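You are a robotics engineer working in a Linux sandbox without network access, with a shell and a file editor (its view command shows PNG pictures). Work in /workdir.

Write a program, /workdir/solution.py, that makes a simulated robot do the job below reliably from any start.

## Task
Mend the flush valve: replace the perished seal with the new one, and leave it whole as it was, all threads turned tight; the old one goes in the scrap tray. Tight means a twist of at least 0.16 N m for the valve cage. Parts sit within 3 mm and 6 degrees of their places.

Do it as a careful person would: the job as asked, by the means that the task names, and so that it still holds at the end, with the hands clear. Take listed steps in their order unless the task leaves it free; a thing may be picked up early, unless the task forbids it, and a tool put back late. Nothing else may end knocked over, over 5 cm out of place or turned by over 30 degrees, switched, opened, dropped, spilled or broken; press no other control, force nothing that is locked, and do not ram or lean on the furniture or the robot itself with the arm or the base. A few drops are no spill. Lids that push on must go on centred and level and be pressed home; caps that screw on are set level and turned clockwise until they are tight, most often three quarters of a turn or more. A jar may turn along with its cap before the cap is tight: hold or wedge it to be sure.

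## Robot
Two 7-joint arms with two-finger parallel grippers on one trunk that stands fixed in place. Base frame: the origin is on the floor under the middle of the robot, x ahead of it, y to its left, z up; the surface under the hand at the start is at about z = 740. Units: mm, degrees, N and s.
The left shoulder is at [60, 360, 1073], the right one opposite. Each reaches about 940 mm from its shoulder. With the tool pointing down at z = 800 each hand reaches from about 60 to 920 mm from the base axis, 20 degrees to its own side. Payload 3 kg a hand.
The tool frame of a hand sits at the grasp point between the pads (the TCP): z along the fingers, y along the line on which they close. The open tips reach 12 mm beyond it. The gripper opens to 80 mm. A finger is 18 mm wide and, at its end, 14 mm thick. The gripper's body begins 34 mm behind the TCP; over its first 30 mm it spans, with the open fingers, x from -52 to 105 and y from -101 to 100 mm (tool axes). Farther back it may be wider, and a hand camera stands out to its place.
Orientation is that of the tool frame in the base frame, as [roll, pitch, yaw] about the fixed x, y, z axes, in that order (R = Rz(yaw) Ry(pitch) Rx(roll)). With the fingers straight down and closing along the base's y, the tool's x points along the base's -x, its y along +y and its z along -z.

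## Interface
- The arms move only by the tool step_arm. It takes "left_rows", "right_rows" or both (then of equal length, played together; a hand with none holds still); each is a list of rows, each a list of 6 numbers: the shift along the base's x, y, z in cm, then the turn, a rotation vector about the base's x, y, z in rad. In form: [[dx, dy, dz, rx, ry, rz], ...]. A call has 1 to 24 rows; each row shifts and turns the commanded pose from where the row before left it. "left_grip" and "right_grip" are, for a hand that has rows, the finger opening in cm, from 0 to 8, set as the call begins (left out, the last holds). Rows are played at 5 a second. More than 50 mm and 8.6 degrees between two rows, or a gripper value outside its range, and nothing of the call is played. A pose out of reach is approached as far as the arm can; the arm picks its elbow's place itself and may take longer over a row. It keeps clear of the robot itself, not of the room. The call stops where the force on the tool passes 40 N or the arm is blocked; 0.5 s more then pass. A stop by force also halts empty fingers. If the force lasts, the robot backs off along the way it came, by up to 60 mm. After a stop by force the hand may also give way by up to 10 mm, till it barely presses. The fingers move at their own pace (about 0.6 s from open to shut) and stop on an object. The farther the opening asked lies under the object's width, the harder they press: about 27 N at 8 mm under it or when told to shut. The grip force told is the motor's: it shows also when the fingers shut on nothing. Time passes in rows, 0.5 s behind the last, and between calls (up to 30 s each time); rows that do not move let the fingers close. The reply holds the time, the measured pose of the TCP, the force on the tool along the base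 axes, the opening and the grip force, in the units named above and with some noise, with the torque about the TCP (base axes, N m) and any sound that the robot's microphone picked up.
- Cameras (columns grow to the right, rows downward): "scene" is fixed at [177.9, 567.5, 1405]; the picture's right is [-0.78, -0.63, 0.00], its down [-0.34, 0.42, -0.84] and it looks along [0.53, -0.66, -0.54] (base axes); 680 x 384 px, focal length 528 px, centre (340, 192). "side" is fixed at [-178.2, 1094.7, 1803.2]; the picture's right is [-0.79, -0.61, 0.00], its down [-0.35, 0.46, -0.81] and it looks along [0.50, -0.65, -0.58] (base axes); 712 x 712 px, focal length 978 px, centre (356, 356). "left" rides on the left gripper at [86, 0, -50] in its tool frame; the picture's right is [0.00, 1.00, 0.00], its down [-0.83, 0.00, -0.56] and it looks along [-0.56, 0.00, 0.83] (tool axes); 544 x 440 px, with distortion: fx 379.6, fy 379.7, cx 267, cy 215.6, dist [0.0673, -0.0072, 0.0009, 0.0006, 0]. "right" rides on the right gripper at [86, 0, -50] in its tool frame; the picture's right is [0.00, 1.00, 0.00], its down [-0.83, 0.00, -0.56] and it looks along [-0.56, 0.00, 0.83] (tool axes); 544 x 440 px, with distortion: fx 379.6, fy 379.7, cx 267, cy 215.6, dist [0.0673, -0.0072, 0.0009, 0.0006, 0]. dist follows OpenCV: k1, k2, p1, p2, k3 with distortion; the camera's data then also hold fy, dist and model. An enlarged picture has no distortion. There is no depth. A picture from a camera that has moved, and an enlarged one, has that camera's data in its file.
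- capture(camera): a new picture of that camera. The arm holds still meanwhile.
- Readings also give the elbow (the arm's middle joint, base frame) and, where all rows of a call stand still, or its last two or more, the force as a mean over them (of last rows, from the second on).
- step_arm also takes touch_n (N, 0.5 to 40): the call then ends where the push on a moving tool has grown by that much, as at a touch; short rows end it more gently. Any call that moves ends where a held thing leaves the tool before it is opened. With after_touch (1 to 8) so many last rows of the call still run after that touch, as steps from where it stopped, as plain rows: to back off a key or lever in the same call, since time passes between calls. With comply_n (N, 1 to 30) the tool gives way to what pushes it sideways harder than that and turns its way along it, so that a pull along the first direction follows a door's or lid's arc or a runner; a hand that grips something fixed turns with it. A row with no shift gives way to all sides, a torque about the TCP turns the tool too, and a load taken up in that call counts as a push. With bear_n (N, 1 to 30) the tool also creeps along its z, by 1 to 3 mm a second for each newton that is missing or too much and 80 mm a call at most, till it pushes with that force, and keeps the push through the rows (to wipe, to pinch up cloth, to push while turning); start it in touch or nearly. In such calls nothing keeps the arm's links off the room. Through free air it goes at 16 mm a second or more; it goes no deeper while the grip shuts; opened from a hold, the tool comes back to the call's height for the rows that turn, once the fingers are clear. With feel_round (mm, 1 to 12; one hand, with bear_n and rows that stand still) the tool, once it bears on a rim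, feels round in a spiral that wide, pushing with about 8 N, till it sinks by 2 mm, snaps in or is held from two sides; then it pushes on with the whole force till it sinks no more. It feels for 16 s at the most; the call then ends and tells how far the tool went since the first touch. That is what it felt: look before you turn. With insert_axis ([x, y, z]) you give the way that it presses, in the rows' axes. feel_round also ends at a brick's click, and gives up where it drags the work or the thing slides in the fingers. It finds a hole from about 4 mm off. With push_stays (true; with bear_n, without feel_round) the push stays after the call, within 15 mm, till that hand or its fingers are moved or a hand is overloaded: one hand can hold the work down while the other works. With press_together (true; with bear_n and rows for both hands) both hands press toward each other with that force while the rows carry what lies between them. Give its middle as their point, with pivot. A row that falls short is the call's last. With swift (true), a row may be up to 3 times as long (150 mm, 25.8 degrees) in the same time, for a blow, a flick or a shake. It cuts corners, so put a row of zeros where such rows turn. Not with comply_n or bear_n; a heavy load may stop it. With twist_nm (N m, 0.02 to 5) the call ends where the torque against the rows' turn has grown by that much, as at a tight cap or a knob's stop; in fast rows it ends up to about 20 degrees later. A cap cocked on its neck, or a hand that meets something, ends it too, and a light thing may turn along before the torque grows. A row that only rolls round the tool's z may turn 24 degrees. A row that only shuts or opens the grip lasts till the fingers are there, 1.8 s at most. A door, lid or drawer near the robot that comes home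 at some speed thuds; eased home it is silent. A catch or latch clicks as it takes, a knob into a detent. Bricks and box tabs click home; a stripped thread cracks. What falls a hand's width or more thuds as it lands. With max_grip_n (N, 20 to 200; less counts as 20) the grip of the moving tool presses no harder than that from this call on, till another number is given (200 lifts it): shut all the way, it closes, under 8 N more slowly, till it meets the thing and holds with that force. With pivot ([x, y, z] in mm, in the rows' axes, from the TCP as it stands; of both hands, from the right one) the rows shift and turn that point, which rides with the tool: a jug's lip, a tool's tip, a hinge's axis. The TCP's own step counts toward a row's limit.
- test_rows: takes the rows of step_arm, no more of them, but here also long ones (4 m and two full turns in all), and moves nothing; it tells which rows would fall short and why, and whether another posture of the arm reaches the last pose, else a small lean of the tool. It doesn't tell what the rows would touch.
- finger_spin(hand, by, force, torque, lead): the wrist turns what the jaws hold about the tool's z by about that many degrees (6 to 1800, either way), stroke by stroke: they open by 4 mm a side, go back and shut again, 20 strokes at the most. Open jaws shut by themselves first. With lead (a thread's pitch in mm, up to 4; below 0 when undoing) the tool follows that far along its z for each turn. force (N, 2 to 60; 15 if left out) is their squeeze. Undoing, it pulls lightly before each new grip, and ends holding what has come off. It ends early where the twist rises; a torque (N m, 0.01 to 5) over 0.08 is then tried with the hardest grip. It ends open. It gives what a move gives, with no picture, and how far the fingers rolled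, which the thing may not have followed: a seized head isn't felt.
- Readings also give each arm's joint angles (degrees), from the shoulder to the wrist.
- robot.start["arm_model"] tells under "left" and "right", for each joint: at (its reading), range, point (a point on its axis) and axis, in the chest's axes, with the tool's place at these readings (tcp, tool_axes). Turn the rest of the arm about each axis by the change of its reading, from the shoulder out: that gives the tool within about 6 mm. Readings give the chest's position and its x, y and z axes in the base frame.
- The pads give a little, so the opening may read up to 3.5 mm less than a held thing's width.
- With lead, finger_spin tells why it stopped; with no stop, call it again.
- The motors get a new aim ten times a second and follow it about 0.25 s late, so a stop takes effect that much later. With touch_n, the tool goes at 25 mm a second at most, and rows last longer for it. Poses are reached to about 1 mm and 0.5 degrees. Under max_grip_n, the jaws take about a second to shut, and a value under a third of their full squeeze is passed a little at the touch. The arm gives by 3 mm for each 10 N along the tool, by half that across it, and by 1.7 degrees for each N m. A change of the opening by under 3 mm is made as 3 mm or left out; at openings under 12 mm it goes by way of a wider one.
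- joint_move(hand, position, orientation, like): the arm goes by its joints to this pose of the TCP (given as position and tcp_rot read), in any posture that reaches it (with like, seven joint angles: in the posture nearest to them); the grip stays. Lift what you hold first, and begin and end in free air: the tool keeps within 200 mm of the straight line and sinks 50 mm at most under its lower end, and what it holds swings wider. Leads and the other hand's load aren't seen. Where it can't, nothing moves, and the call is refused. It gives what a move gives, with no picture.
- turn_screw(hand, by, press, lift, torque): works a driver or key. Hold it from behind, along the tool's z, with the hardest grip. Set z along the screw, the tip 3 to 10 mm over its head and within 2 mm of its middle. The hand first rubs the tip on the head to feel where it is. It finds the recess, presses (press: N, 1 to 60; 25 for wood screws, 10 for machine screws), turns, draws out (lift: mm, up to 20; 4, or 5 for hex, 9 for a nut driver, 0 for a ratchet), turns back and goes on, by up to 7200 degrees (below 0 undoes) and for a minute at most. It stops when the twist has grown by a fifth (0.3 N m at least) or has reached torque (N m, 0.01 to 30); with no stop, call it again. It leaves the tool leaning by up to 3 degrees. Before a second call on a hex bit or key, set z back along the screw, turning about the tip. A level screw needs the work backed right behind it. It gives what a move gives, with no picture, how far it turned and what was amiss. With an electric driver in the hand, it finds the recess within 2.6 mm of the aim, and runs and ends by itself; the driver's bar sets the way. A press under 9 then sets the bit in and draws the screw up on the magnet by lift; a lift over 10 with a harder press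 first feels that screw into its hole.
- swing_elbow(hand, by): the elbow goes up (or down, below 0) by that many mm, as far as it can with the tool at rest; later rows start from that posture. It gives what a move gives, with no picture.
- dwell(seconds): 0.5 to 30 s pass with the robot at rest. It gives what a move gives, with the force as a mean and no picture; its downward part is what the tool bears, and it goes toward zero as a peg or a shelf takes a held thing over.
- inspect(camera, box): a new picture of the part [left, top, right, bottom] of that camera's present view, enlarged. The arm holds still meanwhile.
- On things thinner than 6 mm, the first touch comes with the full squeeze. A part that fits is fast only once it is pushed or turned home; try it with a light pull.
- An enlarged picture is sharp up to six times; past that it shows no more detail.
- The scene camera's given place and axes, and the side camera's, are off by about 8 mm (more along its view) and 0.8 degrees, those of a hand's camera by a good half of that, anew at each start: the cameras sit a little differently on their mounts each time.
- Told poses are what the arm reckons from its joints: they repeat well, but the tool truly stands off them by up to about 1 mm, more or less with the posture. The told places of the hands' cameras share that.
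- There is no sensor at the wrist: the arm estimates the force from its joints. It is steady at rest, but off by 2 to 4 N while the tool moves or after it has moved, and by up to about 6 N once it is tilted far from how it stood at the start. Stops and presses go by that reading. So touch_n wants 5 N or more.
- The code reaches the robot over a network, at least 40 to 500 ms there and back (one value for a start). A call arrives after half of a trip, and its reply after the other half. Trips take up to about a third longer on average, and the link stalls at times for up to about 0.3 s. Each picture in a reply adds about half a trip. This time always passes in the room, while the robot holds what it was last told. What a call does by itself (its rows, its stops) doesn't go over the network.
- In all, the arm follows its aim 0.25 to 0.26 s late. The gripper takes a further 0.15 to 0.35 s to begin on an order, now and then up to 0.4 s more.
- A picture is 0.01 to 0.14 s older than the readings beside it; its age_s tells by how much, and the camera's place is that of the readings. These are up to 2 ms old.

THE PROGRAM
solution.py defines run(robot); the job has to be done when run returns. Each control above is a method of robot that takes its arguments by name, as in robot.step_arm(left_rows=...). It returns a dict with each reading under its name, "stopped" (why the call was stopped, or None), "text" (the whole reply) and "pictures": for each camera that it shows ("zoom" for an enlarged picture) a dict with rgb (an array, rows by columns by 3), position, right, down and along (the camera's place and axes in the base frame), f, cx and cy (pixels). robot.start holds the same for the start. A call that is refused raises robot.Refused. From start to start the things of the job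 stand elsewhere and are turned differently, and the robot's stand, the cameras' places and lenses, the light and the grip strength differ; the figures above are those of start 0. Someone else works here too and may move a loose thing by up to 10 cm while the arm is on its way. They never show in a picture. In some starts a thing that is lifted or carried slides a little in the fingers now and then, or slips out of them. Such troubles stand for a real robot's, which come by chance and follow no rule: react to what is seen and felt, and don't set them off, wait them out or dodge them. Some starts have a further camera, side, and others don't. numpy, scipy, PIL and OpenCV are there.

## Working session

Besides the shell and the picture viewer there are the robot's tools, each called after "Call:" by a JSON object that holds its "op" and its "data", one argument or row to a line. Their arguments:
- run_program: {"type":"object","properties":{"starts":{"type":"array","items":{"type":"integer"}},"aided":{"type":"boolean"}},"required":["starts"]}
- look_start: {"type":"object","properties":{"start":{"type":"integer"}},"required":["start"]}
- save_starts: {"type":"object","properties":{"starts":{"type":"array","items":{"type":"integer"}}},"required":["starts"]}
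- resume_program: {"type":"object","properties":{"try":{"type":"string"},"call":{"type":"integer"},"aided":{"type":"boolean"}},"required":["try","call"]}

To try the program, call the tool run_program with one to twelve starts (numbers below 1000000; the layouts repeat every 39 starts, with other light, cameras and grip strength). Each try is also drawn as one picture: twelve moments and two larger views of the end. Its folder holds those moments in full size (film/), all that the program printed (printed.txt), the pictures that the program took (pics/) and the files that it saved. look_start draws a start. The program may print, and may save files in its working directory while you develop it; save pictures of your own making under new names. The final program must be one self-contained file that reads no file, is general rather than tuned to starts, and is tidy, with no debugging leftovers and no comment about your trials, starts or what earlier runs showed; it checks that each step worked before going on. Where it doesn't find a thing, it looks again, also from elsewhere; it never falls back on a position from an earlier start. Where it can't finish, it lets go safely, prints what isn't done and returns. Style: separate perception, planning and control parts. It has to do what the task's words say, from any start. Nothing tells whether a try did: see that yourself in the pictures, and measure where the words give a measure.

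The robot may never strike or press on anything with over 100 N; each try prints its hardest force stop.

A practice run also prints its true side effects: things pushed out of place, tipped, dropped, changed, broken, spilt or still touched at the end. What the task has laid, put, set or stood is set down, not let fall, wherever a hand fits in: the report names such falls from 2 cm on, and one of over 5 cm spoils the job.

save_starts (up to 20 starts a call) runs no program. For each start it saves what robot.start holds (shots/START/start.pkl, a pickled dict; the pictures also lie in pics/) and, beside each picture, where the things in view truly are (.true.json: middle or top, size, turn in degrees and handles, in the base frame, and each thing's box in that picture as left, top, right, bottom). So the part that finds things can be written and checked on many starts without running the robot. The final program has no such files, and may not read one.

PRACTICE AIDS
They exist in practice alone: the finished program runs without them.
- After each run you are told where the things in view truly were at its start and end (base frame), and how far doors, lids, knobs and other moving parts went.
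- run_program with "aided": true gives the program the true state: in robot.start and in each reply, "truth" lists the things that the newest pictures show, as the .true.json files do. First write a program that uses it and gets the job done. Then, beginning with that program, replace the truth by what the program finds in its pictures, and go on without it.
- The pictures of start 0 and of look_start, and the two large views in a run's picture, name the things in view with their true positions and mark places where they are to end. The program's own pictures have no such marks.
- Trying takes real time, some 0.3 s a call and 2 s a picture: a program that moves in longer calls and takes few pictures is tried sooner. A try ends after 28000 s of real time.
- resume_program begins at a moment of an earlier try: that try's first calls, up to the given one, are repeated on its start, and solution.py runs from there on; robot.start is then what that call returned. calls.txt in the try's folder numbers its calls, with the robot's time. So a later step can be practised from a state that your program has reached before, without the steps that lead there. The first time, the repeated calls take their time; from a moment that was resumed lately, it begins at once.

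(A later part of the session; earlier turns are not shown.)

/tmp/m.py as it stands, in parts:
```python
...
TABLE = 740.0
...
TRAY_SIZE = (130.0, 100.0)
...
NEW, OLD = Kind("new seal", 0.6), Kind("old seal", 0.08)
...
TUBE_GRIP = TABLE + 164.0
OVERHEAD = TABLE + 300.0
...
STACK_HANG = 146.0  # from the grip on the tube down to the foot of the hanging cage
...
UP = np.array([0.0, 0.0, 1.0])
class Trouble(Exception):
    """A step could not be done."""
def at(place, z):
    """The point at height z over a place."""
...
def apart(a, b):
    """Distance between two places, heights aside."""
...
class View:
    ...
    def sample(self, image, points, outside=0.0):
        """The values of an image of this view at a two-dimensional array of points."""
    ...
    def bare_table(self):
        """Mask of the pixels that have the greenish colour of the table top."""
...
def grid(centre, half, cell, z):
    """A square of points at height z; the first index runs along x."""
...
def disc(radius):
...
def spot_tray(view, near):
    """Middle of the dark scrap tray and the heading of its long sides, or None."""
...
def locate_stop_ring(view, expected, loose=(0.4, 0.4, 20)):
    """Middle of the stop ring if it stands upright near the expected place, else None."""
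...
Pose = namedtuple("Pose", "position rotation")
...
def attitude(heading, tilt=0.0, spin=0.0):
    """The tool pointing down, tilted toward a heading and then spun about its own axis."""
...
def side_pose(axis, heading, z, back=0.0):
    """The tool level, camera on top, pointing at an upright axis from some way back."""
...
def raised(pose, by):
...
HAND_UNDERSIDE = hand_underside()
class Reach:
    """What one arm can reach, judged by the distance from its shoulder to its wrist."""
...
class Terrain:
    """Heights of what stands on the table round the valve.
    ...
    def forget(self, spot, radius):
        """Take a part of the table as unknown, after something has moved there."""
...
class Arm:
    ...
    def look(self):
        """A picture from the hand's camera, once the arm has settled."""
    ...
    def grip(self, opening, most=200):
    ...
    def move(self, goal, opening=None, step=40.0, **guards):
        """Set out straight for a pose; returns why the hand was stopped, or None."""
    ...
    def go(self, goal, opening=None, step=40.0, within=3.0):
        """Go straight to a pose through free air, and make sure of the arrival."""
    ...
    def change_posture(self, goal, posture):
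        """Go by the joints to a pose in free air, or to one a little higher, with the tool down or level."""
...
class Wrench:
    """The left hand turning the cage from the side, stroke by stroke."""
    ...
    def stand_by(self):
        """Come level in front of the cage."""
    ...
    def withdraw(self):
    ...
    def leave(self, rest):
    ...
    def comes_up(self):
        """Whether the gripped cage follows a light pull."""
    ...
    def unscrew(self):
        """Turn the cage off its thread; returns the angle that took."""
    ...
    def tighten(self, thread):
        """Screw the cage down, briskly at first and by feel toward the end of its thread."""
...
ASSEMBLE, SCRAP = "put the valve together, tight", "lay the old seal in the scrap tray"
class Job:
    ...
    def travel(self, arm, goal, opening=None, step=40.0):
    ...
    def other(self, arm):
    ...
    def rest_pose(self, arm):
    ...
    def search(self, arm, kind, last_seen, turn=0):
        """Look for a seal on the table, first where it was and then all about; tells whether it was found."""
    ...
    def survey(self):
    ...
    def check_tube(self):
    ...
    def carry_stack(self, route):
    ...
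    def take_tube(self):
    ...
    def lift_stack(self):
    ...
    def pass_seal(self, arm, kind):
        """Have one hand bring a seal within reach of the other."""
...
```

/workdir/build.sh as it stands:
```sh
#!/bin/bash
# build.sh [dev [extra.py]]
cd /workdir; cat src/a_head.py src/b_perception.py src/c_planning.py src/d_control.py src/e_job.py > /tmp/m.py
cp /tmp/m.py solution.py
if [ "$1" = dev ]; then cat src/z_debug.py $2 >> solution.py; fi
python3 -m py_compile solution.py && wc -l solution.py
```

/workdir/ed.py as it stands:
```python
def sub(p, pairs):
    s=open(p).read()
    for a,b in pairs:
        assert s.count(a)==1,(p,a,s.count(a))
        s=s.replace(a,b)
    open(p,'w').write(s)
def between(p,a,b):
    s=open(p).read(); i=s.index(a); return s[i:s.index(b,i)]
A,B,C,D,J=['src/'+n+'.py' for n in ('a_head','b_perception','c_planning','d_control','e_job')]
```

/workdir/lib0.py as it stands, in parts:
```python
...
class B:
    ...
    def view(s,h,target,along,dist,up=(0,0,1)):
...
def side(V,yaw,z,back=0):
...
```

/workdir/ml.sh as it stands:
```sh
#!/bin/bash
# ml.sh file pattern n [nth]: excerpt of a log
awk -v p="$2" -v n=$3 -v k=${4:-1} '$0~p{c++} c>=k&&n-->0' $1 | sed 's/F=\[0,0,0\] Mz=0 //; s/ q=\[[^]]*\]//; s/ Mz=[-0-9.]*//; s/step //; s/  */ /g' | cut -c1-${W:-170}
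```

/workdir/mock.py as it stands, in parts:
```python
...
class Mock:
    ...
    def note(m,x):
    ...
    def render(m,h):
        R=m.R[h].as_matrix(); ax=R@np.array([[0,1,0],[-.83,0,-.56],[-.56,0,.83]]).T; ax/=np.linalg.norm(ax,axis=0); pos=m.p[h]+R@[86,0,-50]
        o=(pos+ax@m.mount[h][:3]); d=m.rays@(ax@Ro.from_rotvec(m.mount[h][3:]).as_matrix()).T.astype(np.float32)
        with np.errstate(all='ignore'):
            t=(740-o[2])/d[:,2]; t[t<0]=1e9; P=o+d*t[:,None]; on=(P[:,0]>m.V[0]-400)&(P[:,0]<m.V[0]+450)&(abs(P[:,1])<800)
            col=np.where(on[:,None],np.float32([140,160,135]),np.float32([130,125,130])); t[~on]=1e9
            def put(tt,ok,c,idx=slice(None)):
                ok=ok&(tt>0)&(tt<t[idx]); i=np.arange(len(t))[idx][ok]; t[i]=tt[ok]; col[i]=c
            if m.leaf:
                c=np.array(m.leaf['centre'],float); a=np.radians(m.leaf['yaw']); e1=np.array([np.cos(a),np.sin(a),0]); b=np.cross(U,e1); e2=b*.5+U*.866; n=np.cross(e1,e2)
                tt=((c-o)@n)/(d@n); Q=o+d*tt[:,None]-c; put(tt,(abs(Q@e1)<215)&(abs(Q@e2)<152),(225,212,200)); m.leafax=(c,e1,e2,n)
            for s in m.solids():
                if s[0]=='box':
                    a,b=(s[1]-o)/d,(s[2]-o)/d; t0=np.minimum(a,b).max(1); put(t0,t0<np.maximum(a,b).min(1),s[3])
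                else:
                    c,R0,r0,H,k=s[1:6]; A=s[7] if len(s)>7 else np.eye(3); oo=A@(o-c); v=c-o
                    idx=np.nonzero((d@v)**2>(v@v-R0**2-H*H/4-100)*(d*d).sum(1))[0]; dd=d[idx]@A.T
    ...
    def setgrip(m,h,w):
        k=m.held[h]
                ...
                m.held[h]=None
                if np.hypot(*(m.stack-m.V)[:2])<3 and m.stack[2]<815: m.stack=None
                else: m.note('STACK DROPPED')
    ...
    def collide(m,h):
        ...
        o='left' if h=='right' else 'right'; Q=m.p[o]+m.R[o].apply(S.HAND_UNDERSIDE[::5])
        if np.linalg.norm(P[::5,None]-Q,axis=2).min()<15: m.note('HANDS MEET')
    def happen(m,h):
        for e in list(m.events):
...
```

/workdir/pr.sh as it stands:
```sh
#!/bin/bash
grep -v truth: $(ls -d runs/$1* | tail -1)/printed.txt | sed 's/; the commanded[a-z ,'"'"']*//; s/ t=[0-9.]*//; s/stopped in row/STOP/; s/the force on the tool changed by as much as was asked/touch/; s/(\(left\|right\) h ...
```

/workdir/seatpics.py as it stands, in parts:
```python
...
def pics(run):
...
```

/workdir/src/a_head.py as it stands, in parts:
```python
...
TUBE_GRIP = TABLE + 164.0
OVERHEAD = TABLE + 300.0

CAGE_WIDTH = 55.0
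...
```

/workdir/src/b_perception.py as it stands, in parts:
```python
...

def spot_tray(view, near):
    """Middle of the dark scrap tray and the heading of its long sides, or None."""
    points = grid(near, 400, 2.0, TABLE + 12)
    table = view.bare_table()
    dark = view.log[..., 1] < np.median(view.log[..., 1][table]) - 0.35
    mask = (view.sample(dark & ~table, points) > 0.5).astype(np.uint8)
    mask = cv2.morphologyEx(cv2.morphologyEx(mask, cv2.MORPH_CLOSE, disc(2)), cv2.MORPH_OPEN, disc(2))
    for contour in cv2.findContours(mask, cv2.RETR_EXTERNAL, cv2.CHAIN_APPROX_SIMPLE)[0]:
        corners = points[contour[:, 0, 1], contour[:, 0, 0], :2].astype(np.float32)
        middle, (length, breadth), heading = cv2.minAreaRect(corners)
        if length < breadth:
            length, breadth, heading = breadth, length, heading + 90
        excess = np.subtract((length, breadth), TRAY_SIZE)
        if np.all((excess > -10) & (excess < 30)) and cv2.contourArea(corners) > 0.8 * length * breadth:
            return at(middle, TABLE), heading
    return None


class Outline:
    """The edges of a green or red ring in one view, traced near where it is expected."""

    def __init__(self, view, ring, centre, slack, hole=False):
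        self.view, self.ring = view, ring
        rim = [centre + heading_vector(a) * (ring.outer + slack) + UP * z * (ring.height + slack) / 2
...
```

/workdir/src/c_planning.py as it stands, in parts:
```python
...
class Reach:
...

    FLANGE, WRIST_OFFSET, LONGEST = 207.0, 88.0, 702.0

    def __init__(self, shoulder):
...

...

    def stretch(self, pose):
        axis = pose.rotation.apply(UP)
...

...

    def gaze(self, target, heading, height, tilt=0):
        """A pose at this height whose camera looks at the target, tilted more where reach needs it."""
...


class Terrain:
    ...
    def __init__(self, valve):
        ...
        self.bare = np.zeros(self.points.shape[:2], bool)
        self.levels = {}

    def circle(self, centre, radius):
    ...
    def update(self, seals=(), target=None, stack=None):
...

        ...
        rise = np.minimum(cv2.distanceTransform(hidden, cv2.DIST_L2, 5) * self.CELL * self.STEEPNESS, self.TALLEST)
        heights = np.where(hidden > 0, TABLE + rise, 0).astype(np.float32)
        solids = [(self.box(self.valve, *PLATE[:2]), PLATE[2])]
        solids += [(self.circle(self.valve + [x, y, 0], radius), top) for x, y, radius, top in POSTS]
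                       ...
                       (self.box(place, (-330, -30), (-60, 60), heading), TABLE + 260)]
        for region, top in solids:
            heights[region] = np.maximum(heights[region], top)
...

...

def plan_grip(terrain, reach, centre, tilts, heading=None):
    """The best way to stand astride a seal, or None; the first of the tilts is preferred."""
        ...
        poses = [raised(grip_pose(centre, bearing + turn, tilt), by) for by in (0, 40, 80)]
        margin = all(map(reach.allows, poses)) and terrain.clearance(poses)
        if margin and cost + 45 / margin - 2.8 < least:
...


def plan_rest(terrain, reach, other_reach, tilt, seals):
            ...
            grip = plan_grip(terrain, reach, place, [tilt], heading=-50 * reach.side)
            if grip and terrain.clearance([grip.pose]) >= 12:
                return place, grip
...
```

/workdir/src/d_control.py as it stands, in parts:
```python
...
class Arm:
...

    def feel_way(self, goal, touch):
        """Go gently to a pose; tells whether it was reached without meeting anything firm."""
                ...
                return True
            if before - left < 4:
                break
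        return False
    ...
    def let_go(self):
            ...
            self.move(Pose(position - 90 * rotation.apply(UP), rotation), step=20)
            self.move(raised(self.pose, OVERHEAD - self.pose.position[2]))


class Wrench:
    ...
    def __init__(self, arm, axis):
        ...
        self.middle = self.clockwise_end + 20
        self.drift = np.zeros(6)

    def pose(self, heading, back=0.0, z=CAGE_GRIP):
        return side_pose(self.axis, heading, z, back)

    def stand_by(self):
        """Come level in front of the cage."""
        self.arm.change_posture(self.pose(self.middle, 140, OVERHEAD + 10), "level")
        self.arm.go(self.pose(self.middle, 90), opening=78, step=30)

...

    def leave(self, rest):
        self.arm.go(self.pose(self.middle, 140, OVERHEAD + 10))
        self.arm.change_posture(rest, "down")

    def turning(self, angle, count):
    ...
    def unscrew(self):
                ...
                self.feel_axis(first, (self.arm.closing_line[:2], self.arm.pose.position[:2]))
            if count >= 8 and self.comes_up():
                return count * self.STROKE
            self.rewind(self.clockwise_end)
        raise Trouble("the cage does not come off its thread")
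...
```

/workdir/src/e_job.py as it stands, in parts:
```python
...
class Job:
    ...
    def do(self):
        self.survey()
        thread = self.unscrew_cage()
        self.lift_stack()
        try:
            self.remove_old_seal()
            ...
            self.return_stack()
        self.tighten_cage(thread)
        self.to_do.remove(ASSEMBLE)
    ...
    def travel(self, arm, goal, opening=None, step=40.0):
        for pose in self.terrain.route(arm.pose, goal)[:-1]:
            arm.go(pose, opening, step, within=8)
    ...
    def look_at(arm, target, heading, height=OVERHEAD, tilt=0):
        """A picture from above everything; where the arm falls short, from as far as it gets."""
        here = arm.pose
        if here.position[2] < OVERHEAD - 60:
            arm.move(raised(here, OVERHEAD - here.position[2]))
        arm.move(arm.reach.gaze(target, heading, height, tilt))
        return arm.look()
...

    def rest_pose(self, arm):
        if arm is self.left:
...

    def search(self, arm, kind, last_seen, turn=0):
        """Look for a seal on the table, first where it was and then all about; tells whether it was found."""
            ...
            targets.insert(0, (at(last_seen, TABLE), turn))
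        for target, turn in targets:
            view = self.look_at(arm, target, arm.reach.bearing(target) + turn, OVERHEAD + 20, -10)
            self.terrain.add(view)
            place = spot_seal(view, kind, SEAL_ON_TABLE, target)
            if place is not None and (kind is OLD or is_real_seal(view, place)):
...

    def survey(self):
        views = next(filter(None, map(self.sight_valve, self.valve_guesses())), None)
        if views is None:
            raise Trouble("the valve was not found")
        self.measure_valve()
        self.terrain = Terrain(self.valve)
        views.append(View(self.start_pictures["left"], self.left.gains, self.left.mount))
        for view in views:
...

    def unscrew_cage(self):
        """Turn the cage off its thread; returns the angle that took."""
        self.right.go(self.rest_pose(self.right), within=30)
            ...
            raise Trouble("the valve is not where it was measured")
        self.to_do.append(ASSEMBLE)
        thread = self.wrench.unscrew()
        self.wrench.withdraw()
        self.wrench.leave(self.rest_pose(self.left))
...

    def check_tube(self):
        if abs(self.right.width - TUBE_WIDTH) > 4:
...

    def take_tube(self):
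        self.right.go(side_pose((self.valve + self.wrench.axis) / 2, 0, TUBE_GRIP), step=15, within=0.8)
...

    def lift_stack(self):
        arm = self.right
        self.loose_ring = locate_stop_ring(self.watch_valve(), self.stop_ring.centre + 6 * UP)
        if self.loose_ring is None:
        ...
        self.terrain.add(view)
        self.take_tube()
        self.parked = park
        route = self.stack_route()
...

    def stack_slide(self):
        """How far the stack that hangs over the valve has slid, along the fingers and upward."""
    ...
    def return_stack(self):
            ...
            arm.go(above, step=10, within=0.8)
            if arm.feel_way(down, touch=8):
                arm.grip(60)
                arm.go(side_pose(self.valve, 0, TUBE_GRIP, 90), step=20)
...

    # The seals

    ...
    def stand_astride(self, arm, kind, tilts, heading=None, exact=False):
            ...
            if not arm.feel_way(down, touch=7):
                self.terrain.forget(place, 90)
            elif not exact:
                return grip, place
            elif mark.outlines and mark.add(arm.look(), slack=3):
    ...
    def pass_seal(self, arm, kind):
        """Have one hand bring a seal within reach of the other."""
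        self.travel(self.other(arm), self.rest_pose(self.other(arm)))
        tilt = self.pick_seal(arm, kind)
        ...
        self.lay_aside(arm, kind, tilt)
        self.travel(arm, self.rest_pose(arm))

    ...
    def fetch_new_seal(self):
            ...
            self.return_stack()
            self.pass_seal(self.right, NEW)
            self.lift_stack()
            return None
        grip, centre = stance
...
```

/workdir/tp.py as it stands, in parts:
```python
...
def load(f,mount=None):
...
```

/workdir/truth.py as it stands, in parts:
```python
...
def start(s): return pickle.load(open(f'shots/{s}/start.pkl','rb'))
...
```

```bash
cd /workdir && for s in 177 168; do echo "-- $s"; grep "spot_tray" runs/022_start$s/log.txt;  grep -B4 "passed its limit" runs/022_start$s/log.txt | sed 's/ q=\[[^]]*\]//; s/ Mz=[-0-9.]*//; s/step //; s/stopped in row/SIR/; s/toolid.*//' | cut -c1-200; done; cat > /tmp/v.py <<'E'
import sys; sys.path.insert(0,'/workdir')
from seatpics import *
ims=[]
for run in ('022_start177','022_start168'):
    P=[c for c in pics('runs/'+run) if c[1]=='r' and c[2][2]>1065 and c[2][2]<1075]
    for f,h,p,st in P[:2]:
        v=load(f,st['mountr']); V=at(st['storing'],TABLE); near=V+[-30,-260,0]
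        points = grid(near, 400, 2.0, TABLE + 12); table = v.bare_table()
        dark = v.log[..., 1] < np.median(v.log[..., 1][table]) - 0.35
        im=cv2.imread(f); cv2.drawContours(im,cv2.findContours((dark&~table).astype(np.uint8),cv2.RETR_LIST,cv2.CHAIN_APPROX_NONE)[0],-1,(0,0,255),1)
        ims.append(im[::-1,::-1]); print(f,spot_tray(v,near))
cv2.imwrite('/tmp/a.png',np.vstack([np.hstack(ims[:2]),np.hstack(ims[2:4])]))
E
python3 /tmp/v.py
```

```text
-- 177
   -> spot_tray: ([ 636.55 -140.89  740.  ],90.00)
   -> spot_tray: ([ 960.55 -330.89  740.  ],180.00)
   -> spot_seal: [ 635.41 -138.5   744.5 ]
   -> search: True
   -> plan_grip: None
== search (call 224, t=401.2)
[225] 407.1 l n13 p=[557.7,-133.9,1060.2] h=-3.6 tl=11.8 F=[-2.0,-2.7,0.7] w=77.7/0.1 SIR 13 (right hand): the force on the tool passed its limit at 56 N (the readings are from after th 
-- 168
   -> spot_tray: ([ 788.26 -141.64  740.  ],90.00)
   -> spot_tray: ([1114.26 -348.64  740.  ],180.00)
   -> spot_seal: [ 787.19 -139.56  744.5 ]
   -> search: True
   -> plan_grip: None
== search (call 223, t=483.8)
[224] 487.6 l n13 p=[681.5,-61.3,1058.4] h=-31.5 tl=7.5 F=[-0.1,-3.1,-1.3] w=78.4/0.0 SIR 9 (right hand): the force on the tool passed its limit at 49 N (the readings are from after the 
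runs/022_start177/pics/229_right.png (array([ 636., -141.,  740.]), 90.0)
runs/022_start177/pics/249_right.png (array([ 960., -331.,  740.]), 180.0)
runs/022_start168/pics/219_right.png (array([ 788., -142.,  740.]), 90.0)
runs/022_start168/pics/251_right.png (array([1114., -349.,  740.]), 180.0)
```

View /tmp/a.png

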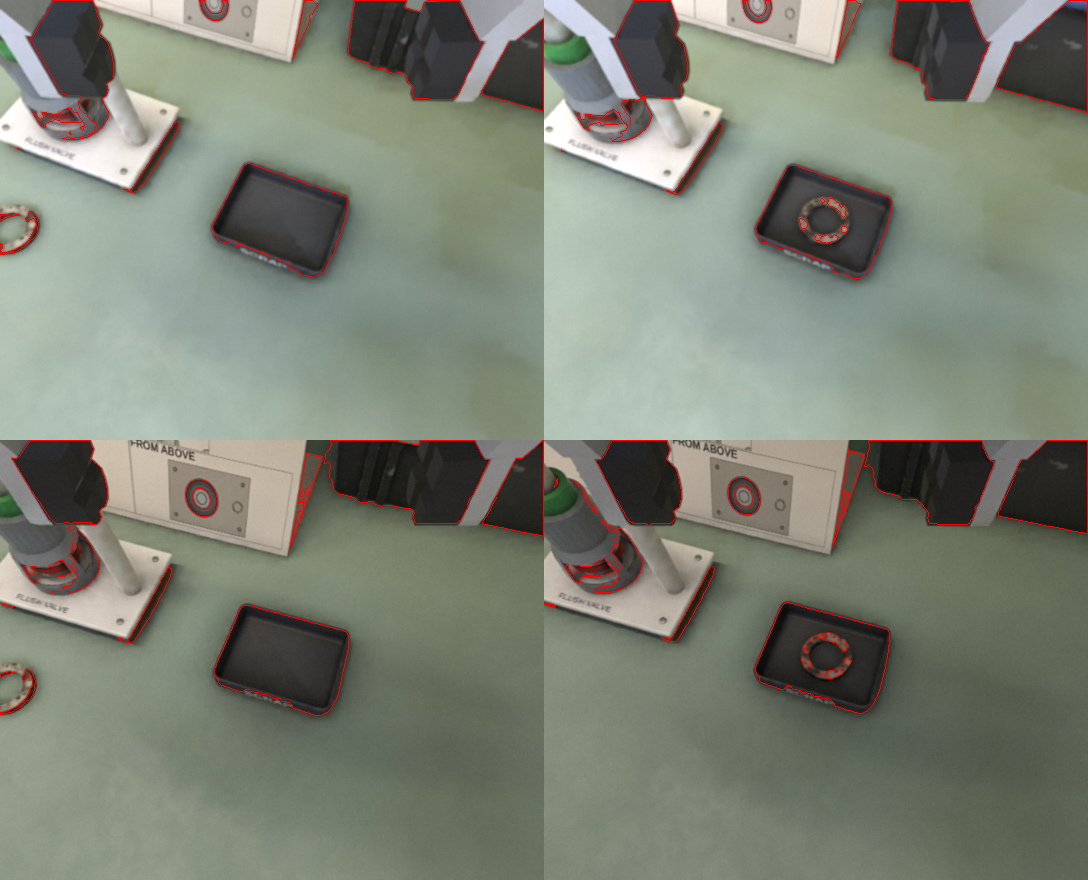

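```bash
cd /workdir && grep -oh "stopped in row [0-9]* ([a-z]* hand): [^;(]*" runs/02[0-2]*/log.txt | sed 's/row [0-9]* ([a-z]* hand)//; s/[0-9]\+/N/g' | cut -c1-90 | sort | uniq -c | sort -rn | head; python3 - <<'E'
from truth import start
import numpy as np
L=np.array([start(s)['left_position']+start(s)['right_position'] for s in range(39)]); print(L.min(0),L.max(0))
E
grep -n "\[26[6-9]\]\|\[27[0-9]\]" runs/022_start179/log.txt | sed 's/ q=\[[^]]*\]//; s/hardest[^|]*|//' | cut -c1-230 | head -5
```

```text
     55 stopped in : the held thing left the tool
     19 stopped in : the torque grew by the amount asked
     17 stopped in : the force on the tool changed by as much as was asked
      6 stopped in : the force on the tool passed its limit at N N 
      1 stopped in : the force on the tool passed liftube[N,-N,N]y-NtN storing[N,-N,N]yNtN flubutt
      1 stopped in : the force on the tool change storing[N,-N,N]yNtN flubutt[N,-N,N]y-NtN valcage
      1 stopped in : the force on the tool change liftube[N,-N,N]y-NtN flubutt[N,-N,N]y-NtN
      1 stopped in : the force on the tool change liftube[N,-N,N]y-NtN flofloa[N,-N,N]y-NtN storin
[ 450.1  126.7 1085.8  461.2 -354.6 1083.5] [ 662.6  389.8 1191.2  665.1 -106.7 1194. ]
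384:[266] 516.7 step r n1 g0.0 p=[610.1,-20.9,903.9] h=-180.0 tl=90.1 F=[-0.8,-0.4,-1.5] Mz=0.1 w=24.0/22.4 hardest press of base, trunk or arm so far: 48 N flofloa[610,-21,826]y-90t0 flubutt[610,-21,914]y-90t0
385:[267] 519.1 step r n16 p=[609.5,-20.7,926.7] h=-180.0 tl=90.0 F=[-1.6,1.7,-3.9] Mz=-0.37 w=24.0/21.5  stopped in row 9 (right hand): the force on the tool change liftube[610,-20,877]y-90t0 flofloa[610,-20,848]y-90t0 storing[60
386:[268] 520.5 step r n10 p=[609.9,-20.6,926.7] h=179.9 tl=90.0 F=[-1.9,0.8,-2.7] Mz=-0.24 w=24.0/22.5  stopped in row 3 (right hand): the force on the tool change storing[610,-20,880]y104t0 flubutt[610,-20,937]y-90t0 valcage[610
387:[269] 521.4 step l n1 g80.0 p=[613.3,163.6,1011.5] h=-91.1 tl=28.1 F=[0.3,-1.5,1.2] Mz=-0.01 w=79.9/0.1 hardest press of base, trunk or arm so far: 48 N flubutt[610,-21,937]y-90t0
389:[270] 522.4 step l n1 g80.0 p=[613.3,163.6,1011.5] h=-91.1 tl=28.1 F=[0.3,-1.6,1.3] Mz=-0.02 w=79.9/0.1 hardest press of base, trunk or arm so far: 48 N 
```

```bash
cd /workdir && python3 - <<'E'
from ed import *
sub(B,[(between(B,"def spot_tray","class Outline"),'''def spot_tray(view, near):
    """Middle of the dark scrap tray and the heading of its long sides, or None; it has table all round it."""
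    points = grid(near, 400, 2.0, TABLE + 12)
    table = view.bare_table()
    dark = view.log[..., 1] < np.median(view.log[..., 1][table]) - 0.35
    mask = (view.sample(dark & ~table, points) > 0.5).astype(np.uint8)
    mask = cv2.morphologyEx(cv2.morphologyEx(mask, cv2.MORPH_CLOSE, disc(2)), cv2.MORPH_OPEN, disc(2))
    bare, best, most = view.sample(table, points), None, 0.6
    for contour in cv2.findContours(mask, cv2.RETR_EXTERNAL, cv2.CHAIN_APPROX_SIMPLE)[0]:
        corners = points[contour[:, 0, 1], contour[:, 0, 0], :2].astype(np.float32)
        middle, (length, breadth), heading = cv2.minAreaRect(corners)
        if length < breadth:
            length, breadth, heading = breadth, length, heading + 90
        excess = np.subtract((length, breadth), TRAY_SIZE)
        if np.all((excess > -10) & (excess < 30)) and cv2.contourArea(corners) > 0.8 * length * breadth:
            inside = cv2.drawContours(np.zeros_like(mask), [contour], 0, 1, cv2.FILLED)
            share = bare[cv2.dilate(inside, disc(10)) > cv2.dilate(inside, disc(4))].mean()
            if share > most:
                best, most = (at(middle, TABLE), heading), share
    return best


''')])
sub(C,[
("""    FLANGE, WRIST_OFFSET, LONGEST = 207.0, 88.0, 702.0
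""","""    FLANGE, WRIST_OFFSET, WRIST_RADIUS, LONGEST = 207.0, 88.0, 62.0, 702.0
    CROSSING = 220.0  # how far a hand may go over to the other's side
"""),
(between(C,"    def stretch","    def gaze"),'''    def wrist(self, pose):
        """The middle of the wrist, and the direction from the tool's axis out to it."""
        axis = pose.rotation.apply(UP)
        flange = pose.position - self.FLANGE * axis
        inward = np.cross(axis, np.cross(self.shoulder - flange, axis))
        inward /= np.linalg.norm(inward)
        return flange + self.WRIST_OFFSET * inward, inward

    def wrist_underside(self, pose):
        """Points under the wrist and the end of the forearm, which bulges to the right."""
        middle, inward = self.wrist(pose)
        rightward = np.cross(inward, pose.rotation.apply(UP))
        back = np.cross(rightward, UP)
        return np.array([middle + a * back + b * rightward - self.WRIST_RADIUS * UP
                         for a in range(-40, 121, 20) for b in range(-50, 126, 25)])

    def stretch(self, pose):
        return np.linalg.norm(self.wrist(pose)[0] - self.shoulder)

    def allows(self, pose):
        return self.stretch(pose) < self.LONGEST and self.side * pose.position[1] > -self.CROSSING

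'''),
("        self.levels = {}\n","        self.levels, self.wrist_level = {}, None\n"),
(between(C,"        heights = np.where(hidden","        solids = [(self.box"),""),
(between(C,"        for region, top in solids:","def plan_grip"),'''        heights = np.zeros(hidden.shape, np.float32)
        for region, top in solids:
            heights[region] = np.maximum(heights[region], top)
        self.wrist_level = cv2.dilate(heights, disc(4)) + 5
        heights = np.maximum(heights, (TABLE + rise) * hidden)
        self.levels = {m: cv2.dilate(heights, disc(round(m / self.CELL))) + m for m in self.MARGINS}

    def is_above(self, points, level):
        cells = np.round((points[:, :2] - self.points[0, 0, :2]) / self.CELL).astype(int)
        return np.all(points[:, 2] > level[tuple(np.clip(cells, 0, len(level) - 1).T)])

    def clearance(self, reach, poses):
        """How wide a margin the hand keeps in all these poses; none where its wrist would touch."""
        if not self.is_above(np.vstack([reach.wrist_underside(p) for p in poses]), self.wrist_level):
            return 0
        points = np.vstack([p.position + p.rotation.apply(HAND_UNDERSIDE) for p in poses])
        over_table = points[np.tile(HAND_UNDERSIDE[:, 2] < 0, len(poses)), 2].min() - TABLE  # finger tips aside
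        return next((m for m in self.MARGINS if over_table > m / 2 and self.is_above(points, self.levels[m])), 0)

    def route(self, reach, start, goal):
        """The lowest way up, across and down that keeps well clear."""
        for z in TABLE + np.array([0, 55, 95, 130, 175, 225, 300]):
            a, b = (raised(p, max(z - p.position[2], 0)) for p in (start, goal))
            if self.clearance(reach, [between(a, b, s) for s in np.linspace(0, 1, 30)]) >= 12:
                break
        return [pose for pose, end in ((a, start), (b, goal)) if z > end.position[2] + 1] + [goal]


'''),
("and terrain.clearance(poses)","and terrain.clearance(reach, poses)"),
("terrain.clearance([grip.pose])","terrain.clearance(reach, [grip.pose])"),
("""def plan_grip(""","""def rest_pose(reach):
    \"\"\"Where a hand waits, high up on its own side.\"\"\"
    return Pose(np.array([470, 520 * reach.side, OVERHEAD + 50]), attitude(-20 * reach.side))


def plan_grip("""),
])
sub(D,[
("""            if before - left < 4:
""","""            if before - left < 4 or "limit" in stop:
"""),
("""        self.drift = np.zeros(6)

    def pose""","""        self.drift = np.zeros(6)
        self.thread = 0.0  # the angle it took to get the cage off

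    def pose"""),
("""        \"\"\"Come level in front of the cage.\"\"\"
""","""        \"\"\"Come level in front of the cage.\"\"\"
        self.arm.rise_to(OVERHEAD + 20)
"""),
("""    def leave(self, rest):
        self.arm.go(self.pose(self.middle, 140, OVERHEAD + 10))
        self.arm.change_posture(rest, "down")
""","""    def leave(self):
        self.arm.go(self.pose(self.middle, 140, OVERHEAD + 10))
        self.arm.change_posture(rest_pose(self.arm.reach), "down")
"""),
("""Turn the cage off its thread; returns the angle that took.""","""Turn the cage off its thread."""),
("""            if count >= 8 and self.comes_up():
                return count * self.STROKE
""","""            if (count >= 8 or self.thread) and self.comes_up():
                self.thread = self.thread or count * self.STROKE
                return
"""),
("""    def feel_way(self""","""    def rise_to(self, z):
        if self.pose.position[2] < z - 20:
            self.move(raised(self.pose, z - self.pose.position[2]))

    def feel_way(self"""),
("""            self.move(raised(self.pose, OVERHEAD - self.pose.position[2]))
""","""            self.rise_to(OVERHEAD)
"""),
])
sub(J,[
("""        thread = self.unscrew_cage()
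        self.lift_stack()
        try:""","""        self.to_do.append(ASSEMBLE)
        self.open_valve()
        try:"""),
("self.tighten_cage(thread)","self.tighten_cage()"),
("self.terrain.route(arm.pose, goal)","self.terrain.route(arm.reach, arm.pose, goal)"),
("""        here = arm.pose
        if here.position[2] < OVERHEAD - 60:
            arm.move(raised(here, OVERHEAD - here.position[2]))
""","""        arm.rise_to(OVERHEAD)
"""),
(between(J,"    def rest_pose","    def search"),""),
("""        for target, turn in targets:
""","""        for target, turn in targets:
            if side * target[1] < -arm.reach.CROSSING:
                continue
"""),
("""    def survey(self):
""","""    def survey(self):
        self.right.go(rest_pose(self.right.reach), within=30)
"""),
("""        self.terrain = Terrain(self.valve)
""","""        self.terrain, self.wrench = Terrain(self.valve), Wrench(self.left, self.valve)
"""),
(between(J,"    def unscrew_cage","    def check_tube"),'''    def open_valve(self):
        for _ in range(3):
            self.unscrew_cage()
            if self.lift_stack():
                return
        raise Trouble("the stack does not lift off")

    def unscrew_cage(self):
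        self.wrench.stand_by()
        if self.tight_ring is None:
            self.tight_ring = locate_stop_ring(self.left.look(), self.stop_ring.centre)
        if self.tight_ring is None:
            raise Trouble("the valve is not where it was measured")
        self.wrench.unscrew()
        self.wrench.withdraw()
        self.wrench.leave()

    def stack_route(self):
        """Poses of the right hand from above the valve to above the place where the stack waits."""
        place, heading = self.parked
        low = TABLE + 22 + STACK_HANG
        return [side_pose(self.tube_pose.position, 0, TUBE_LIFTED), side_pose(self.valve - [112, 0, 0], -5, TUBE_LIFTED),
                side_pose(self.valve - [125, 20, 0], -5, low), side_pose(place, heading, low)]

'''),
(between(J,"    def take_tube","    def lift_stack"),'''    def lift_tube(self):
        """Take the tube and raise the stack by it; where the thread holds the cage, let go again. Tells which."""
        arm = self.right
        arm.go(side_pose((self.valve + self.wrench.axis) / 2, 0, TUBE_GRIP), step=15, within=0.8)
        arm.grip(0)
        self.check_tube()
        self.tube_pose = arm.pose
        if arm.feel_way(side_pose(self.tube_pose.position, 0, TUBE_LIFTED), touch=12):
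            return True
        arm.feel_way(self.tube_pose, touch=8)
        self.leave_tube()
        return False

    def leave_tube(self):
        self.right.grip(60)
        self.right.go(side_pose(self.valve, 0, TUBE_GRIP, 90), step=20)

    def retire_right_hand(self):
        self.right.go(side_pose(self.valve, 0, OVERHEAD + 10, 130), opening=80)
        self.right.change_posture(rest_pose(self.right.reach), "down")

'''),
("""    def lift_stack(self):
""","""    def lift_stack(self):
        \"\"\"Take the stack off the valve and hold it aside, its foot on the table; tells whether it came off.\"\"\"
"""),
(between(J,"        self.take_tube()\n        self.parked = park","    def stack_slide"),'''        if not self.lift_tube():
            self.retire_right_hand()
            return False
        self.parked = park
        self.carry_stack(self.stack_route()[1:])
        arm.feel_way(side_pose(*park, TABLE + STACK_HANG - 2), touch=10)
        return True

'''),
(between(J,"            if arm.feel_way(down, touch=8):\n                arm.grip(60)","    # The seals"),'''            if not arm.feel_way(down, touch=8):
                arm.feel_way(above, touch=15)
                continue
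            self.leave_tube()
            ring = locate_stop_ring(self.left.look(), self.loose_ring)
            if ring is not None and ring[2] < self.loose_ring[2] + 2.5 or not self.lift_tube():
                break
        else:
            raise Trouble("the stack does not go back on the valve")
        self.parked = None
        self.retire_right_hand()

    def tighten_cage(self):
        self.wrench.stand_by()
        for thread in (self.wrench.thread, 0, 0):
            self.wrench.tighten(thread)
            self.wrench.withdraw()
            ring = locate_stop_ring(self.left.look(), self.tight_ring)
            if ring is not None and abs(ring[2] - self.tight_ring[2]) < 1.5:
                break
        else:
            raise Trouble("the cage is not back at its height")
        self.wrench.leave()

'''),
("""                self.terrain.forget(place, 90)
""","""                self.terrain.forget(place, 90)
                tilts = [tilt for tilt in tilts if tilt != grip.tilt]
"""),
("self.travel(self.other(arm), self.rest_pose(self.other(arm)))","self.travel(self.other(arm), rest_pose(self.other(arm).reach))"),
("self.travel(arm, self.rest_pose(arm))","self.travel(arm, rest_pose(arm.reach))"),
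("""            self.pass_seal(self.right, NEW)
            self.lift_stack()
""","""            self.pass_seal(self.right, NEW)
            self.open_valve()
"""),
])
sub(A,[("OVERHEAD = TABLE + 300.0\n","TUBE_LIFTED = TABLE + 226.5  # the hanging cage clears the seat\nOVERHEAD = TABLE + 300.0\n")])
sub('mock.py',[("                if np.hypot(*(m.stack-m.V)[:2])<3 and m.stack[2]<815: m.stack=None","                if np.hypot(*(m.stack-m.V)[:2])<3 and m.stack[2]<815: m.stack=None; m.thread=min(m.thread,539)"),
("        if m.leaf:\n            c,e1,e2,n=m.leafax;","        if m.R[h].apply(U)[2]<-.5:\n            Wp=m.reach[h].wrist_underside(S.Pose(m.p[h],m.R[h]))\n            if any(((np.hypot(*(Wp-c)[:,:2].T)<r)&(Wp[:,2]<z)).any() for c,r,z in [(m.V+[0,-80,0],14,887)]+[(m.V,22,923)]*(m.stack is None)): m.note(h+' WRIST HITS')\n        if m.leaf:\n            c,e1,e2,n=m.leafax;"),
("axis=2).min()<15: m.note('HANDS MEET')","axis=2).min()<15: m.note('HANDS MEET')\n        if max(m.R[x].apply(U)[2] for x in m.p)<-.5 and np.hypot(*(m.p[h]-m.p[o])[:2])<280 and m.n>1: m.note('HANDS NEAR')")])
E
./build.sh dev; awk 'length>120{print FILENAME": "FNR": "length}' src/[a-e]*.py; python3 - <<'E'
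from seatpics import *
import glob
# tray finder on all high right-hand pictures so far
for run in sorted(glob.glob('runs/02[02]*')):
    P=pics(run); o=[]
    for f,h,p,st in P:
        if h=='r' and p[2]>1050:
            V=at(P[3][3]['storing'],TABLE); t=spot_tray(load(f,st.get('mountr')),V+[-30,-260,0]); o.append('-' if t is None else '%.0f'%apart(t[0],V+[-25,-270,0]))
    print(run[9:],*o,end=' | ')
r=Reach(np.array([60,360,1073.])); p=Pose(np.array([742,-88,785.]),attitude(-168,-18)); W=r.wrist_underside(p); print('\n',r.wrist(p)[0],W[[0,7,-8,-1]])
E
```

```text
1545 solution.py
src/e_job.py: 184: 121
start107 15 6 | start111 5 2 3 | start62 3 4 - - - 4 - - | start85 2 3 2 | start90 | start91 4 2 3 | start96 1 2 - - - 4 - - | start99 9 3 3 | start161 6 4 4 | start163 1 2 3 | start165 2 4 4 | start168 6 4 3 6 4 4 | start169 12 1 - 1 | start174 12 4 5 | start177 7 1 1 - 3 1 | start179 6 - 3 - 1 | start180 5 1 3 | start185 4 1 2 | start189 7 3 3 | start190 3 3 - 2 | 
 [614.4 -44.4 965. ] [[ 674.9  -30.5  915.2]
 [ 569.6 -163.6  872.7]
 [ 553.2   65.8  915.2]
 [ 447.9  -67.3  872.7]]
```

```bash
cd /workdir && python3 - <<'E'
from ed import *
sub(J,[("""        return [side_pose(self.tube_pose.position, 0, TUBE_LIFTED), side_pose(self.valve - [112, 0, 0], -5, TUBE_LIFTED),
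                side_pose(self.valve - [125, 20, 0], -5, low), side_pose(place, heading, low)]
""","""        return [side_pose(self.tube_pose.position, 0, TUBE_LIFTED),
                side_pose(self.valve - [112, 0, 0], -5, TUBE_LIFTED),
                side_pose(self.valve - [125, 20, 0], -5, low), side_pose(place, heading, low)]
""")])
E
cat > steps.sh <<'E'
#!/bin/bash
# steps.sh RUN: the steps of each try, in short
for f in runs/$1*/log.txt; do echo -n "$(echo $f | sed 's/.*start//; s/\/.*//'): "; grep -o "^== [a-z_]*\|twist_held: .*\|left the tool\|leant on\|passed its limit\|as much as was asked\|is_seated: False\|held_offset: None\|stack_slide: .*" $f | sed 's/== //; s/twist_held: /tw/; s/left the tool/L/; s/as much as was asked/T/; s/stack_slide: /sl/; s/  */ /g' | tr '\n' ' ' | sed 's/survey measure_valve search unscrew_cage lift_stack/A/; s/remove_old_seal lift_off_valve \(L \)*lay_aside/B/; s/fetch_new_seal stand_astride lower_on_seat/C/; s/return_stack/R/; s/tighten_cage//; s/scrap_old_seal find_tray pick_seal stand_astride find_tray/D/; s/stand_astride/sa/g; s/fetch_new_seal/fetch/g' | cut -c1-330; echo; done | grep .
E
chmod +x steps.sh; ./steps.sh 022; ./build.sh dev; export OMP_NUM_THREADS=1 OPENBLAS_NUM_THREADS=1; python3 mock.py 2>&1 | cut -c1-200 | grep -v "OK [0-9]*c [0-9]*s *$"; grep -h -A2 "== stand_astride" /tmp/mock/*/log.txt | grep -o "h[-0-9]*t[-0-9]*$" | sed 's/.*t//' | sort | uniq -c
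```

```text
161: A B C T R sl[ 0.22 -0. -1.24]  tw1.09 D 
163: A B C R sl[ 0.03 -0. -0.5 ]  tw0.92 D 
165: A B C T R sl[ 0.58 -0. 0.14]  tw0.62 D 
168: A B C R sl[-0.06 -0. -1.23]  tw0.67 scrap_old_seal find_tray pick_seal sa sa find_tray pick_seal sa search search search pass_seal pick_seal sa search search passed its limit 
169: A B C T R sl[ 0.32 -0. -0.19]  tw1.14 scrap_old_seal find_tray pick_seal sa T T search find_tray 
174: A B lift_off_valve L lay_aside fetch sa T T search lower_on_seat T R sl[-0.06 -0. -1.16]  tw1.25 scrap_old_seal find_tray pick_seal sa L find_tray 
177: A B fetch sa search lower_on_seat T R sl[ 0. -0. -0.5]  tw0.20 tw1.19 D pick_seal sa search search search pass_seal pick_seal sa search search passed its limit 
179: A B fetch sa leant on leant on search leant on leant on search leant on leant on leant on search leant on leant on search leant on leant on search leant on leant on leant on search leant on leant on search leant on leant on search leant on leant on search leant on leant on leant on R sl[-0.32 -0. 0.63] pass_seal pick_seal sa sea
180: A B C R sl[ 0.34 -0. -0.55]  tw0.86 D 
185: A T B fetch sa search lower_on_seat T R sl[-0.26 -0. 0.19] T  tw0.69 D 
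189: A B C R sl[ 0.82 -0. -0.24]  tw0.98 D 
190: A B C T R sl[ 0.47 -0. -0.16]  tw1.49 scrap_old_seal find_tray pick_seal sa sa search find_tray 
1546 solution.py
     73 0
      1 12
      3 18
      1 6
```

```bash
cd /workdir && for s in 177 190 174; do echo "-- $s"; grep "twist_held" -B4 runs/022_start$s/log.txt | sed 's/ q=\[[^]]*\]//; s/stopped in row/SIR/; s/(left hand): the torque grew by the amount asked; the commanded pose is now the measured one//; s/storing[^ ]*//; s/ tl=.*Mz/ Mz/; s/step l//; s/p=[^ ]*//; s/flo[^ ]*//; s/lif[^ ]*//;s/flu[^ ]*//' | cut -c1-140; done; echo; W=190 ./ml.sh runs/022_start174/log.txt "== lift_off_valve" 58 | grep -v "fit_ring\|calibrate\|plan_grip\|put_down\|plan_rest" | sed 's/stopped in row/SIR/; s/storing[^ ]*//; s/liftube[^ ]*//; s/flubutt[^ ]*//; s/valcage[^ ]*//; s/ tl=[^ ]*//; s/(left hand)//; s/; the comm.* one//'
```

```text
-- 177
[174] 326.9  n1 g0.0  h=150.7 Mz=0.24 w=53.5/38.2  
[175] 329.0  n20  h=137.6 Mz=0.41 w=53.5/38.2 SIR 6   valcage[660,130,819]y-57t0
[176] 330.8  n6  h=135.4 Mz=0.85 w=53.5/38.2   valcage[660,130,819]y-59t0
[177] 332.9  n6 g72.0  h=135.1 Mz=0.65 w=71.8/0.0  
   -> twist_held: 0.20
--
[179] 336.9  n1 g0.0  h=151.3 Mz=0.3 w=54.9/37.6  
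[180] 338.9  n20  h=143.4 Mz=0.49 w=54.9/37.1 SIR 5   valcage[660,130,819]y-67t0
[181] 340.6  n6  h=142.4 Mz=1.71 w=54.9/37.6  
[182] 342.8  n6 g72.0  h=140.6 Mz=0.52 w=71.8/0.1  
   -> twist_held: 1.19
-- 190
[173] 384.2  n1 g0.0  h=146.8 Mz=0.02 w=53.9/38.7  
[174] 387.1  n20  h=127.4 Mz=-0.22 w=53.9/39.0 SIR 10   valcage[760,30,819]y-63t0
[175] 389.2  n6  h=126.6 Mz=1.22 w=53.9/38.9  valcage[760,30,819]y-64t0
[176] 391.4  n6 g72.0  h=124.5 Mz=-0.27 w=72.0/0.1  
   -> twist_held: 1.49
-- 174
[197] 365.9  n1 g0.0  h=143.2 Mz=-0.28 w=54.0/38.3  
[198] 367.9  n20  h=131.4 Mz=-0.21 w=54.2/38.5 SIR 7   valcage[660,30,819]y-59t0
[199] 369.7  n6  h=130.8 Mz=1.13 w=54.2/37.9  
[200] 372.3  n6 g72.0  h=130.9 Mz=-0.12 w=72.2/0.0  
   -> twist_held: 1.25

== lift_off_valve (call 84, t=164.5)
[85] 167.5 l n11 g78.0 p=[661.3,30.5,830.1] h=-53.9 F=[-0.8,2.0,1.5] w=78.5/0.0 
[86] 169.5 l n7 p=[660.7,29.4,803.4] h=-54.0 F=[0.4,1.0,0.8] w=78.5/0.0 
[87] 171.5 l n1 g37.0 p=[660.7,29.4,803.2] h=-53.9 F=[0.4,0.6,0.6] w=55.2/18.1 perseal[660,30,801]y-90t0
[88] 173.7 l n8 p=[659.9,29.9,823.9] h=-54.0 F=[0.8,1.1,-2.2] w=32.2/18.8 SIR 8 : the held thing left the tool persea
== lay_aside (call 88, t=173.7)
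[89] 174.6 l n1 p=[659.9,29.7,834.8] h=-54.0 F=[1.5,0.9,-0.7] w=37.2/0.1 perseal[660,30,800]y-90t0
[90] 176.6 l n7 p=[629.9,180.3,835.5] h=-47.6 F=[0.1,-0.4,-0.7] w=37.2/0.1 
[91] 177.8 l n3 p=[631.1,179.7,781.8] h=-47.7 F=[-0.4,0.7,0.5] w=37.2/0.1 
[92] 180.0 l n8 p=[630.6,180.2,753.7] h=-47.1 F=[-1.3,1.2,-0.4] w=37.2/0.0 
[93] 181.2 l n1 g64.0 p=[630.6,179.9,753.8] h=-47.1 F=[0.9,1.0,-0.6] w=64.3/0.1 
[94] 182.6 l n4 p=[630.2,180.3,832.8] h=-47.7 F=[0.7,1.2,-0.3] w=64.3/0.1 
[96] 183.7 capt l n0 p=[630.3,180.1,832.7] h=-47.7 F=[0.7,1.8,-0.3] w=64.3/0.1 
 -> spot_seal: None
 -> lay_aside: False
 -> lift_off_valve: False
[97] 185.5 l n5 g69.0 p=[660.7,29.7,883.6] h=-53.5 F=[-0.5,0.5,-1.2] w=69.4/0.1 
[99] 186.7 capt l n0 p=[660.6,29.6,883.9] h=-53.5 F=[0.3,-0.2,-1.0] w=69.4/0.1 
 -> spot_on_valve: [659.41 32.26 800.05]
== lift_off_valve (call 99, t=186.7)
[100] 188.1 l n3 g78.0 p=[661.3,30.1,831.5] h=-53.9 F=[0.1,0.9,-1.2] w=78.2/0.0 
[101] 190.3 l n8 p=[660.2,30.0,802.0] h=-54.0 F=[-0.7,0.9,-0.9] w=78.2/0.0 
[102] 192.5 l n1 g37.0 p=[660.3,30.1,802.0] h=-54.0 F=[-0.8,1.0,-0.7] w=55.0/18.6  perseal[661,30,801]y-90t0
[103] 194.6 l n8 p=[660.5,30.3,823.3] h=-54.0 F=[-2.1,1.6,-0.3] w=37.2/9.1 SIR 8 : the held thing left the tool perse
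== lay_aside (call 103, t=194.6)
[104] 195.5 l n1 p=[660.1,30.1,834.1] h=-54.0 F=[-1.0,0.7,-1.4] w=37.2/9.4 perseal[660,30,828]y-91t1
[105] 197.5 l n7 p=[630.7,179.7,836.1] h=-47.4 F=[-0.7,-0.1,0.5] w=37.2/9.3  perseal[631,180,830]y-84t0
[106] 198.7 l n3 p=[631.3,179.9,782.5] h=-47.5 F=[-0.9,-0.7,-0.5] w=37.2/9.3 perseal[631,180,776]y-84t0
[107] 200.9 l n8 p=[630.3,180.9,753.2] h=-47.4 F=[1.4,0.6,-0.7] w=37.2/9.3 perseal[630,181,747]y-84t0
[108] 202.2 l n1 g64.0 p=[630.3,180.8,753.2] h=-47.4 F=[1.5,0.8,-0.7] w=64.1/0.1  perseal[630,181,744]y-84t0
[109] 203.6 l n4 p=[630.9,180.2,833.1] h=-47.5 F=[1.4,0.5,-0.3] w=64.1/0.0 
[111] 204.7 capt l n0 p=[631.0,179.9,832.9] h=-47.5 F=[1.3,0.3,-0.3] w=64.1/0.0 
 -> spot_seal: [630.08 182.7 744.5 ]
 -> lay_aside: True
 -> lift_off_valve: True
== fetch_new_seal (call 111, t=204.7)
== stand_astride (call 111, t=204.7)
[112] 206.8 l n6 g69.0 p=[485.7,1.9,833.6] h=-45.4 F=[0.4,0.3,-0.5] w=69.1/0.0 
[114] 207.9 capt l n0 p=[485.4,1.5,833.7] h=-45.5 F=[0.8,1.1,-0.4] w=69.1/0.1  
 -> spot_seal: [486.37 2.23 744.5 ]
[115] 209.8 l n4 p=[487.8,-0.5,781.6] h=-45.0 F=[-0.8,1.0,-0.3] w=69.1/0.0 newseal[544,21,744]y-49t0
[116] 212.0 l n8 p=[488.0,-0.6,761.5] h=-44.9 F=[-0.3,2.0,-0.1] w=69.1/0.1 SIR 8 : the force on the tool changed by as much as was asked; the commanded pose now 
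[117] 213.0 l n3 p=[487.9,-0.4,761.6] h=-44.9 F=[0.0,2.1,1.9] w=69.1/0.1 SIR 2 : the force on the tool changed by as much as was asked; the commanded pose now li
[118] 214.0 l n2 p=[487.9,0.2,832.1] h=-44.9 F=[0.6,-0.2,-0.7] w=69.1/0.0 
== search (call 118, t=214.0)
[119] 215.8 l n6 p=[487.4,0.3,1039.5] h=-45.0 F=[0.6,1.3,0.2] w=69.1/0.0 
```

```bash
cd /workdir && cat > moves.py <<'E'
import re,glob,sys,numpy as np
for f in sorted(sum((glob.glob(f'runs/{r}*/log.txt') for r in sys.argv[1:]),[])):
    last={};V=None;out=[]
    for l in open(f):
        m=re.search(r'storing\[([-\d,]+)\]',l)
        if m and V is None: V=np.array(eval(m[1]))
        for m in re.finditer(r'(perseal|newseal|scrtray|leaflet|toobox|[a-z]+)\[([-\d,]+)\]y(-?\d+)t(\d+)',l):
            if m[1] in('storing','valcage','liftube','flubutt','flofloa'): continue
            p=np.array(eval(m[2])); q=last.get(m[1])
            if q is not None and np.hypot(*(p-q)[:2])>12 and abs(p[2]-q[2])<3 and (p[2]<753 or 'seal' not in m[1]): out.append(f"{m[1]} {(q-V)[:2]}->{(p-V)[:2]} d{np.hypot(*(p-q)[:2]):.0f} @{l.split()[0]}")
            last[m[1]]=p
    if out: print(f.split('/')[1],V[:2],'; '.join(out))
E
python3 moves.py 01 020 022; grep -h "^\[.*g0.0" runs/022_start{165,168,185}/log.txt | grep -o "w=5[0-9./]*" | awk -F/ '{print int($2)}' | sort | uniq -c | tr '\n' ' '
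```

```text
020_start107 [760 -20] perseal [-154   11]->[-184   53] d52 @[209]
022_start168 [810 130] perseal [-145    0]->[-117  -83] d88 @[184]
022_start169 [760  80] perseal [-143   59]->[-162  123] d67 @[185]
022_start174 [660  30] newseal [-173  -30]->[-116   -9] d61 @[115]
022_start185 [760 -20] newseal [ 87 120]->[ -3 165] d101 @[101]
022_start190 [760  30] perseal [-146  119]->[-174   25] d98 @[190]
     15 22      10 23       1 26      14 27      10 28      16 29       9 30 
```

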